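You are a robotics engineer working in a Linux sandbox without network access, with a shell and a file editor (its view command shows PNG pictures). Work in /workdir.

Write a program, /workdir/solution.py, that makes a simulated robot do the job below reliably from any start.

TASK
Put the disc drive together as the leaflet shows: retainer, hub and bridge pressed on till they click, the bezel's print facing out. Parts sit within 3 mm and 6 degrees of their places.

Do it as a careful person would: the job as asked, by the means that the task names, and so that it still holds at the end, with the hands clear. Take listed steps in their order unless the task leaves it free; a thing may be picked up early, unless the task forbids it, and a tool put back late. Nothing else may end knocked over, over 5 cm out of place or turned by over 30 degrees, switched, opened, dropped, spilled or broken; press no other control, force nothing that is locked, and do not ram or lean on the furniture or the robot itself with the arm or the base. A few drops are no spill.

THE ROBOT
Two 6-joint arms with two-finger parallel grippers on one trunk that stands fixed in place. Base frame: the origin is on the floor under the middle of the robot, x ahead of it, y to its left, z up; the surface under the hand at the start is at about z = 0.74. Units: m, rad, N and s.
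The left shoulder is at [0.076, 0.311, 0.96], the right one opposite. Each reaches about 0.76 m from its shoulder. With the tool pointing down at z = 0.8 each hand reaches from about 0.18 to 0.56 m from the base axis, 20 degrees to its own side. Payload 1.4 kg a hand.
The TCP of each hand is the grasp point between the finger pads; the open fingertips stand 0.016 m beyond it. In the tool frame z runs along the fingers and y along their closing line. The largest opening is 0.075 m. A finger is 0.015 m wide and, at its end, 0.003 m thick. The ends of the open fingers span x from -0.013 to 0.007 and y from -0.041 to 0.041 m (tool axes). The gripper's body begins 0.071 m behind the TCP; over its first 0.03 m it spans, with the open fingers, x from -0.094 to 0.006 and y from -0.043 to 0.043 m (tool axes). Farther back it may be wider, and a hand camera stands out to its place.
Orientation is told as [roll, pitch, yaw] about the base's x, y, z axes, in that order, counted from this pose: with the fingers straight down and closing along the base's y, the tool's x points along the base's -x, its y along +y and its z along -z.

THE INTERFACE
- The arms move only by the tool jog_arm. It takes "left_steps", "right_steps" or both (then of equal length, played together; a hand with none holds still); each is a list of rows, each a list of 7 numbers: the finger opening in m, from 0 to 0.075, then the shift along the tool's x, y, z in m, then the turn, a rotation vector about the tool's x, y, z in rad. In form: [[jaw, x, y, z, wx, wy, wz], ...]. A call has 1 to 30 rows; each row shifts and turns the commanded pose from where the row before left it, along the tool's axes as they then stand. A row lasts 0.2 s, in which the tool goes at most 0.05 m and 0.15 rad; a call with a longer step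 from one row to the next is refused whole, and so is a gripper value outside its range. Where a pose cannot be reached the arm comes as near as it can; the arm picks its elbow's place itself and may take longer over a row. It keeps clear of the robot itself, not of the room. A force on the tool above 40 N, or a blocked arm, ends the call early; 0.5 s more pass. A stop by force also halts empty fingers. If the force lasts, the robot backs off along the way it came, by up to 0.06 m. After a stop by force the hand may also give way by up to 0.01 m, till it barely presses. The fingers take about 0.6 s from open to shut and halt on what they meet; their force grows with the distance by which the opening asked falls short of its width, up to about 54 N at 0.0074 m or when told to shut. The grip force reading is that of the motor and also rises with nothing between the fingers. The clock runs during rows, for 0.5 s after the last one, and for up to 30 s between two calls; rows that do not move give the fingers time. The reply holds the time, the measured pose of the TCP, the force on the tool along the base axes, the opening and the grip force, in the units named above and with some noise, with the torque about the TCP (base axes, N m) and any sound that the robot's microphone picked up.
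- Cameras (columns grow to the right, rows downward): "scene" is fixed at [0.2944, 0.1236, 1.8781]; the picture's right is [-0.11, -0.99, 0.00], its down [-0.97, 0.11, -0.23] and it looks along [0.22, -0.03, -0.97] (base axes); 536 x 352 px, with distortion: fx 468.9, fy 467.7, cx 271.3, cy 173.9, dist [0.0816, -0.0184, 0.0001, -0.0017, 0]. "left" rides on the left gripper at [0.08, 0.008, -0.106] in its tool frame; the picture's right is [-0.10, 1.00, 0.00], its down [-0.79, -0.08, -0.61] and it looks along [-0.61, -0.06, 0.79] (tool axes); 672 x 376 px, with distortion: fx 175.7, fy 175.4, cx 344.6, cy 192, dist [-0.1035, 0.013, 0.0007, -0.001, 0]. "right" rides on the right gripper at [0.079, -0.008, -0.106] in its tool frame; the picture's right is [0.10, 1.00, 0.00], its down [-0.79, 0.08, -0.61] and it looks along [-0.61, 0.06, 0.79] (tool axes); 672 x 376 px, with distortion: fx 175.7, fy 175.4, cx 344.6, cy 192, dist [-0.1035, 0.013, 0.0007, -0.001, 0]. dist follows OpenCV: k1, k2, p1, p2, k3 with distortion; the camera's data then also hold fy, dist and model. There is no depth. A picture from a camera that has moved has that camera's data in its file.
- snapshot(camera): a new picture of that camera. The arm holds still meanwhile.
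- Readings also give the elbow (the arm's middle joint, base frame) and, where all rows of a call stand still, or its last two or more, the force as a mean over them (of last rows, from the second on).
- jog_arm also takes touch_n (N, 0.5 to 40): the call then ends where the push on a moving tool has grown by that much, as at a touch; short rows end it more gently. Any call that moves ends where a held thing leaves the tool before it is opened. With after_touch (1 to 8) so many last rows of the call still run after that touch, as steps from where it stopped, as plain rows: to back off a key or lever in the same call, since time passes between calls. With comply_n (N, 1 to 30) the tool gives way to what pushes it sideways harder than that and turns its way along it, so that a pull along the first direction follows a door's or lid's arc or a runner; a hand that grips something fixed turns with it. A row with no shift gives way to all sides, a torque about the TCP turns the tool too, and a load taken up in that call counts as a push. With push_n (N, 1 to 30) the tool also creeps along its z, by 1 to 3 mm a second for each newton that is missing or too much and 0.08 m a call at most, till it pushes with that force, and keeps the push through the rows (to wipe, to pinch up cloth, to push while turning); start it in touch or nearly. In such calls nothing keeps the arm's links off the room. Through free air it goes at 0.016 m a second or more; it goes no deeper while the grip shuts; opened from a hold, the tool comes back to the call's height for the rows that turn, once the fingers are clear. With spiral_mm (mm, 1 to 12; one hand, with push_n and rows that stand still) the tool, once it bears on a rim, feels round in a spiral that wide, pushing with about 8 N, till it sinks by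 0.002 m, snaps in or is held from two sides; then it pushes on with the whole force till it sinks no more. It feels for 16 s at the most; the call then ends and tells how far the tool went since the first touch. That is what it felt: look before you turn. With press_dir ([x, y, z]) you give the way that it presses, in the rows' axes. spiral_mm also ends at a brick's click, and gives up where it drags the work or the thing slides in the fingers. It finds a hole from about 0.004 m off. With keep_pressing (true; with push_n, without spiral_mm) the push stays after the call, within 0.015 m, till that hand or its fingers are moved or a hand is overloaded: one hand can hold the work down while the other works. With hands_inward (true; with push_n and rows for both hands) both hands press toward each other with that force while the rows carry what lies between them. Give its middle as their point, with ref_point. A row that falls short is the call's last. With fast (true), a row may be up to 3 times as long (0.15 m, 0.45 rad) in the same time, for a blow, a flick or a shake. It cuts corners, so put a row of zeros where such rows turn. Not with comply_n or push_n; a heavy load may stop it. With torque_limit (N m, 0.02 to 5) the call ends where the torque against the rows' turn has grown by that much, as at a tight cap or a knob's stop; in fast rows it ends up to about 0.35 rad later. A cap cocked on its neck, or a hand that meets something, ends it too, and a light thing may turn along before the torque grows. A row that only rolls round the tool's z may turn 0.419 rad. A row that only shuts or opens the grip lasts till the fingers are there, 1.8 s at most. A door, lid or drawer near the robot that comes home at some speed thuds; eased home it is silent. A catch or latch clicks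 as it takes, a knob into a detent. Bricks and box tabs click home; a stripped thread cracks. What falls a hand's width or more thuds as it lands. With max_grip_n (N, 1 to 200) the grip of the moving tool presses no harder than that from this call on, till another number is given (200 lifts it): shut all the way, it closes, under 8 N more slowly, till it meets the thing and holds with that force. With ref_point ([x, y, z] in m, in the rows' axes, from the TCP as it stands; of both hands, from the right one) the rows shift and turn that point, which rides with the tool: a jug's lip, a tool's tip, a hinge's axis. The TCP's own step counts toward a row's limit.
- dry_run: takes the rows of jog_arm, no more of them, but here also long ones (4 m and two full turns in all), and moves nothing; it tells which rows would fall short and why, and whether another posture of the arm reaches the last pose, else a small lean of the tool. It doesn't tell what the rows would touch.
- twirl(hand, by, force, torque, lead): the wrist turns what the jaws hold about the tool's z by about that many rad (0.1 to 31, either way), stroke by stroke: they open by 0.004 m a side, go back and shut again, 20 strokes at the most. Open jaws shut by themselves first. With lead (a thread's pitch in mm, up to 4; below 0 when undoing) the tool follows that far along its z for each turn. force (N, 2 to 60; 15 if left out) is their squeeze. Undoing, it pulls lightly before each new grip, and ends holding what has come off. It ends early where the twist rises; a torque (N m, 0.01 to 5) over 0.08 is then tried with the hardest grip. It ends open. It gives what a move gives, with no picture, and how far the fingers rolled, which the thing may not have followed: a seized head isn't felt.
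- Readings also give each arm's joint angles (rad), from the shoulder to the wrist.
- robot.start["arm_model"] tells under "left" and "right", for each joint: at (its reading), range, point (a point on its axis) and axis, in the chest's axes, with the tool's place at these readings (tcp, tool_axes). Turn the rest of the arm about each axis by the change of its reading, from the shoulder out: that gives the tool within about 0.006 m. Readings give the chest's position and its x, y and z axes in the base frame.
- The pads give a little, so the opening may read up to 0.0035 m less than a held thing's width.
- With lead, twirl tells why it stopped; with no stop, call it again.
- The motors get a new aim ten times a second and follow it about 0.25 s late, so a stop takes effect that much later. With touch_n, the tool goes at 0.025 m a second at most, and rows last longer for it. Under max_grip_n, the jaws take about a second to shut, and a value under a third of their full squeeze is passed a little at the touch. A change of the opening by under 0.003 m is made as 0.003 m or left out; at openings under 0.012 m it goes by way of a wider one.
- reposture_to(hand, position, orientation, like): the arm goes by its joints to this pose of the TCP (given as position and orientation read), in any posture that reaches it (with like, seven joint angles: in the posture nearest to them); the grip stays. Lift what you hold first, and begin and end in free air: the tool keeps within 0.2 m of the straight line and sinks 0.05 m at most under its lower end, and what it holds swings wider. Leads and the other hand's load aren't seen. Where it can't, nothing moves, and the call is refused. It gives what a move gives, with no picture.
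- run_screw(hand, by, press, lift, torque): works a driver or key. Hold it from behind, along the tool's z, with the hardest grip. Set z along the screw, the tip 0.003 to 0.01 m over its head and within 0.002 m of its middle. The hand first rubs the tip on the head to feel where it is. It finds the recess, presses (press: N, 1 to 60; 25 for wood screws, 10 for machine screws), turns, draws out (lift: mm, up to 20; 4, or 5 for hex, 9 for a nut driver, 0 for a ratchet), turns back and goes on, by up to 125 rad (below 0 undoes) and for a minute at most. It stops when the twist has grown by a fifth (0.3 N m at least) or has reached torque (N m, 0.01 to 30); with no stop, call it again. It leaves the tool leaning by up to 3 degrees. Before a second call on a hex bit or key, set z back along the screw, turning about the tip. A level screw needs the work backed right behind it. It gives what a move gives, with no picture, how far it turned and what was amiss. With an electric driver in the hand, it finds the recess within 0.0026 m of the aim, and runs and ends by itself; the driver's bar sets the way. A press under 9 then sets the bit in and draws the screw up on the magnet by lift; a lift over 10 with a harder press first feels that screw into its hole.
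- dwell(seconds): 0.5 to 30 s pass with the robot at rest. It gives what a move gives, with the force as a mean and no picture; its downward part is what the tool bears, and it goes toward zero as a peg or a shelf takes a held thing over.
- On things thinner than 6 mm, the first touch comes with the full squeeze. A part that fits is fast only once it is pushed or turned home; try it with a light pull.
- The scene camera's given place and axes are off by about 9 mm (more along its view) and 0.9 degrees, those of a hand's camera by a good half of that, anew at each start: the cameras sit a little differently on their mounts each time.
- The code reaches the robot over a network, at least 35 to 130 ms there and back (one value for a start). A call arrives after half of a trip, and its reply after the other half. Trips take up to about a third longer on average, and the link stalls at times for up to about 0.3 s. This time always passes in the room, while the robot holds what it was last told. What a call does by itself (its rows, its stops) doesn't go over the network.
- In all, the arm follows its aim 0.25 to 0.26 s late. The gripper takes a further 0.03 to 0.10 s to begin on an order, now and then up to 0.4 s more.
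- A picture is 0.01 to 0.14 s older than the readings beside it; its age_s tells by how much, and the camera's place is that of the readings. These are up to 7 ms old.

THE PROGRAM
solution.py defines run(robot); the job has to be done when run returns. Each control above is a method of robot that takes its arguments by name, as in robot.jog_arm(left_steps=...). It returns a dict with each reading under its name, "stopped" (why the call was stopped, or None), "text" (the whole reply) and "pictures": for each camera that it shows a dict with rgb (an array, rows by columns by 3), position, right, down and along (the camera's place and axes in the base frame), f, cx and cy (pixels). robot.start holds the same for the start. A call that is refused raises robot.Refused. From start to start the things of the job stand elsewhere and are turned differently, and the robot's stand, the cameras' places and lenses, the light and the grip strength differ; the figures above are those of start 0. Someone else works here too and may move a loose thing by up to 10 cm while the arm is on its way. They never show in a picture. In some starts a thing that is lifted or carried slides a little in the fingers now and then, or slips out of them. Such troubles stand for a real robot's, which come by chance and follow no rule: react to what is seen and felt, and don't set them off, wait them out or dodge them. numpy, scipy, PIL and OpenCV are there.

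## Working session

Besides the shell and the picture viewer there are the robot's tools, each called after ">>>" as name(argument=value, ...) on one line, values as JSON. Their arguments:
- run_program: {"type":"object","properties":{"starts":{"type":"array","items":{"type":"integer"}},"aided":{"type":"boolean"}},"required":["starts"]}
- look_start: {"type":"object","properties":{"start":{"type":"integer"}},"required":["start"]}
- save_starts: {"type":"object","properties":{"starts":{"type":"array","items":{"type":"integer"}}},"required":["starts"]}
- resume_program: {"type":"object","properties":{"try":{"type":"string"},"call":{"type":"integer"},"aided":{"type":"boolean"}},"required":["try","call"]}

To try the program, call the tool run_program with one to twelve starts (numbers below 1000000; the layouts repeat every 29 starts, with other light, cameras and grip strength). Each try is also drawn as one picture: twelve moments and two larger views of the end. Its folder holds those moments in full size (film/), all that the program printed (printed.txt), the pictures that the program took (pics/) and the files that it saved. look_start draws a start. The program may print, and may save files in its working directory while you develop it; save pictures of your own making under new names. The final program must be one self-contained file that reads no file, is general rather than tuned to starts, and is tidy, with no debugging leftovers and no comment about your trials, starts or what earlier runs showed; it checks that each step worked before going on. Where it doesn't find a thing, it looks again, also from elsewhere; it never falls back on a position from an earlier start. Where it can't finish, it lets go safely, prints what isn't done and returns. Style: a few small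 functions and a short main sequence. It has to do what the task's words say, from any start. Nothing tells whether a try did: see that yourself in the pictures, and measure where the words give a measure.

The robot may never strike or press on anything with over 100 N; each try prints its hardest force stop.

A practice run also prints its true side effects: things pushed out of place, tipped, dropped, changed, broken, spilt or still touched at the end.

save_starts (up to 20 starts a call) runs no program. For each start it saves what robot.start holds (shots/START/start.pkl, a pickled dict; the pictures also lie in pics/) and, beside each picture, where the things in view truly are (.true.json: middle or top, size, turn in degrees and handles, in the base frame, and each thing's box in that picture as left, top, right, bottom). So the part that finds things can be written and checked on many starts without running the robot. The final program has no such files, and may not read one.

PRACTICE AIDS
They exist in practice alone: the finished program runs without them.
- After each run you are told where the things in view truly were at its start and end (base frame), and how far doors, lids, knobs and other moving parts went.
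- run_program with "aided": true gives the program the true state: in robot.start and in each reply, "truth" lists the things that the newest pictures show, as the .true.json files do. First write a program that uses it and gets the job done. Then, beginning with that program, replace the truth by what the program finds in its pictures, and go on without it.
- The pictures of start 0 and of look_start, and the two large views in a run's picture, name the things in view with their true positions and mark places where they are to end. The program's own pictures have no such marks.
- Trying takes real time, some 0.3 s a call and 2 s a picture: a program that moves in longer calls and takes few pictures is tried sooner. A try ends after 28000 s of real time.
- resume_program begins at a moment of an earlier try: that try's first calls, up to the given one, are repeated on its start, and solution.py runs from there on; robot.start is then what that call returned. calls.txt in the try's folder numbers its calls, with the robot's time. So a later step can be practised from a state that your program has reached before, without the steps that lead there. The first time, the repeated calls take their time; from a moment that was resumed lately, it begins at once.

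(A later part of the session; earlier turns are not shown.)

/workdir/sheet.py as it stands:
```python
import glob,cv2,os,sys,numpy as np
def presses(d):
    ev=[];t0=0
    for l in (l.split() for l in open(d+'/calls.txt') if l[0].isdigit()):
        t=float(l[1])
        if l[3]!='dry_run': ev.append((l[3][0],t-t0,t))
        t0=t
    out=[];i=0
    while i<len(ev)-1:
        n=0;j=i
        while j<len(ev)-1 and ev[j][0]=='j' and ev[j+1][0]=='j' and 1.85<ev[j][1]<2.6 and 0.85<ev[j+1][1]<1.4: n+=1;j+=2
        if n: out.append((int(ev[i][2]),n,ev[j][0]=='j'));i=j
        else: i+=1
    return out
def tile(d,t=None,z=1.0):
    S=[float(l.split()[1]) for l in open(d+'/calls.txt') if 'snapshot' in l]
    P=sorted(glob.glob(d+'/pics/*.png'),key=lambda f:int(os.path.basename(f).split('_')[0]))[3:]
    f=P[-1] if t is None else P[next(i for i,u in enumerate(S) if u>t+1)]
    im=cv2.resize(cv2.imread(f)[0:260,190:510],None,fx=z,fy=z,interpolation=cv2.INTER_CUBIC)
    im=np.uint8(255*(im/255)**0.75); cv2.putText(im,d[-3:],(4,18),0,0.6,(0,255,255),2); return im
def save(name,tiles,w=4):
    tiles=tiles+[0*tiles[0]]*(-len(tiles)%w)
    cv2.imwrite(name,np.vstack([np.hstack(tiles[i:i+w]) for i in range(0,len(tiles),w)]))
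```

```bash
cd /workdir && sed -n 1210,1240p solution.py; cat > /tmp/chk.py <<'E'
import sys; sys.path.insert(0,'/workdir')
from sheet import *
D=[];T=[];E=[]
for d in sorted(glob.glob('runs/041_start*')):
    p=presses(d); c=[x for x in p if x[2] and x[1]>1]
    D.append(tile(d,p[3][0])); T.append(tile(d,c[1][0])); E.append(tile(d))
save('/tmp/damp041.png',D,4); save('/tmp/hub041.png',T,4); save('/tmp/end041.png',E,4)
E
python3 /tmp/chk.py; sed -n 445,470p solution.py; ls runs/041_start5800 runs/041_start5800/film
```

```text
        if sunk() < -4.5 * MM or abs(amended[2, 3] - felt) > 7 * MM:
            break
        part.gripped = part.in_hand = amended
    raise Trouble(f'the {part.name} does not go on')


def push_home(arm, measure, clicks):
    """Slide the held part down to its stop and press it there; measure() gives the tool's pose at the entry."""
    part = arm.held
    left = lambda: (arm.tool - measure())[2, 3] + part.depth * MM
    for _ in range(3):
        home = up(-part.depth * MM) @ measure()
        if (arm.tool - home)[2, 3] < (5 if part.clicks else 3) * MM:
            break
        arm.glide(home, pace=0.005)
    for force in (10, 16, 23, 29) if part.clicks else (3,):
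        press(arm, force)
        if arm.clicks > clicks:
            break
    if arm.clicks == clicks and abs(left()) > (3.5 if part.holds[0].rests else 5.5) * MM:
        raise Trouble(f'the {part.name} does not go home')


def let_go(cell, arm, by):
    cell.scene()
    arm.held = None
    arm.grip(min(arm.width + by, 0.075))
    rise(arm, max(SAFE, apply(arm.tool, TIP)[2] + 0.04))


def put_down(cell, arm, places, costs):
                + [Hold((x, 6, 25), 27, ACROSS, False) for x in (-68.3, 68.3)], 1)


def leaflet():
    """The parts in the order of the leaflet's steps."""
    small, pinion = [Hold((0, 0, 0), 14)], [Hold((0, 0, 4), 14)]
    deck = [Hold((0, 17.7, 2.6), 30, ACROSS), Hold((0, -29, 2.6), 24)]
    bridge = [Hold((x, 0, 0), 38, ACROSS) for x in (0, -45, 45)] + [Hold((x, 0, 0), 65, ALONG) for x in (-43, 43)]
    blue, orange = damper_shape(BLUE), damper_shape(ORANGE)
    return [Part('blue damper', blue, (-40, 80, 4), 18, small, hole=10.7),
            Part('blue damper', blue, (40, 80, 4), 18, small, hole=10.7),
            Part('orange damper', orange, (-40, -10, 4), 18, small, hole=10.7),
            Part('orange damper', orange, (40, -10, 4), 18, small, hole=10.7),
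            Part('white gear', gear_shape(17, WHITE), (-36, -56, 5), 15, pinion, hole=14),
            Part('yellow gear', gear_shape(19, YELLOW), (-10, -56, 10), 15, pinion, hole=14),
            Part('grey gear', gear_shape(22, GREY), (19, -56, 15), 21, pinion, hole=14),
            Part('retainer', RETAINER, (19, -56, 29), 7, small, clicks=True),
            Part('deck', DECK, (0, 35, 15), 7, deck, 1),
            Part('hub', HUB, (0, 6, 29), 8, [Hold((0, 0, 0), 28)], clicks=True),
            Part('bridge', BRIDGE, (0, 6, 46), 8, bridge, 2, clicks=True),
            Part('clamp', CLAMP, (0, 6, 46), 8, [Hold((0, 0, 9), 32, rests=False)]),
            Part('bezel', BEZEL, (0, -97, 4), 17, STANCES[BEZEL], 1)]


# ---------------------------------------------------------------- one arm

runs/041_start5800:
calls.txt
film
film.png
pics
printed.txt
solution.py

runs/041_start5800/film:
00_0s.png
01_37s.png
02_86s.png
03_126s.png
04_178s.png
05_253s.png
06_314s.png
07_432s.png
08_593s.png
09_772s.png
10_859s.png
11_958s.png
```

View /tmp/damp041.png

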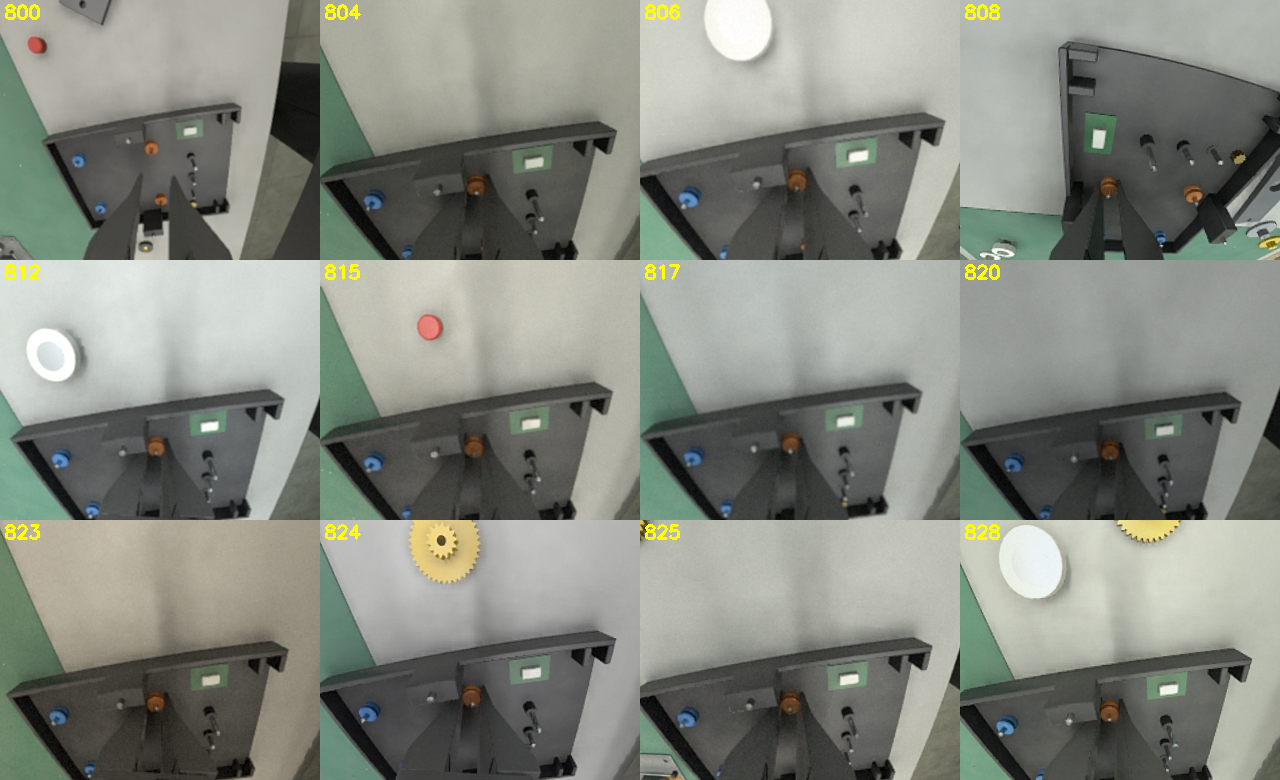

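View /tmp/hub041.png

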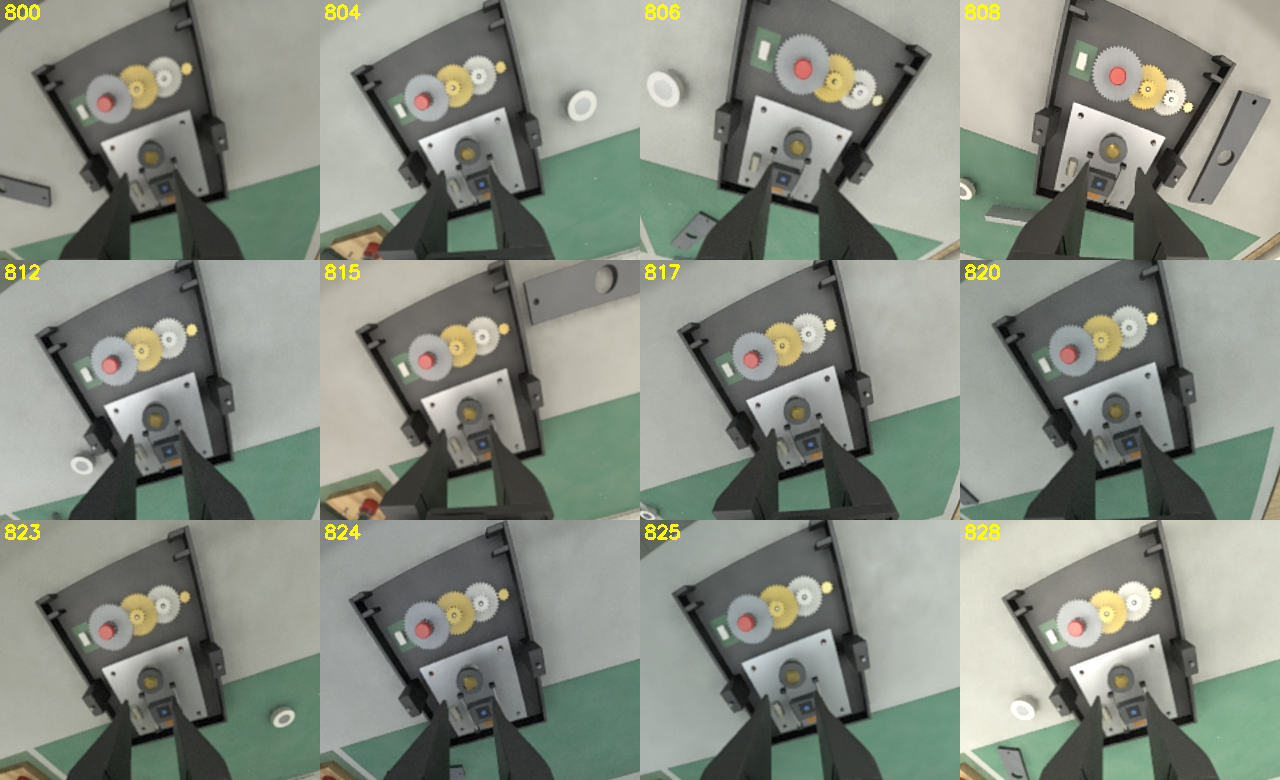

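View /tmp/end041.png

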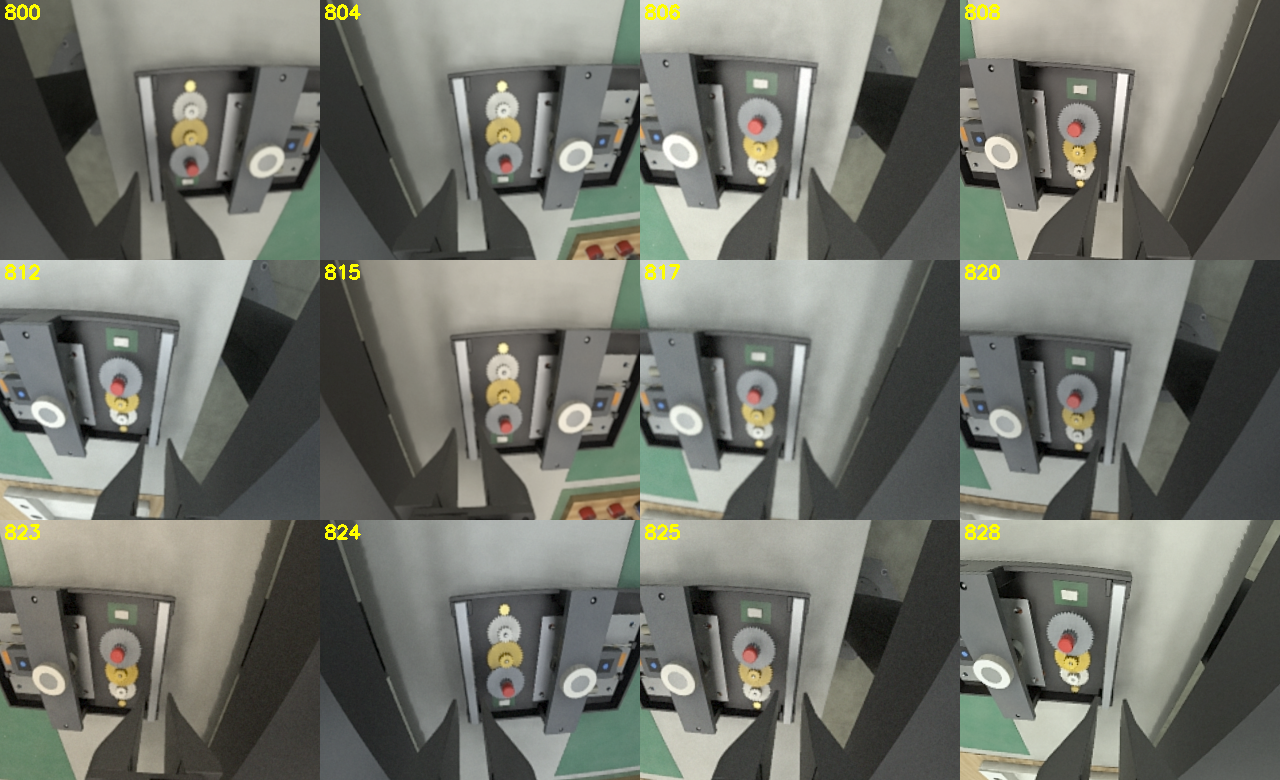

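```bash
cd /workdir && for d in runs/041_start*; do cmp solution.py $d/solution.py && echo "$d same"; done
```

```text
runs/041_start5800 same
runs/041_start5804 same
runs/041_start5806 same
runs/041_start5808 same
runs/041_start5812 same
runs/041_start5815 same
runs/041_start5817 same
runs/041_start5820 same
runs/041_start5823 same
runs/041_start5824 same
runs/041_start5825 same
runs/041_start5828 same
```

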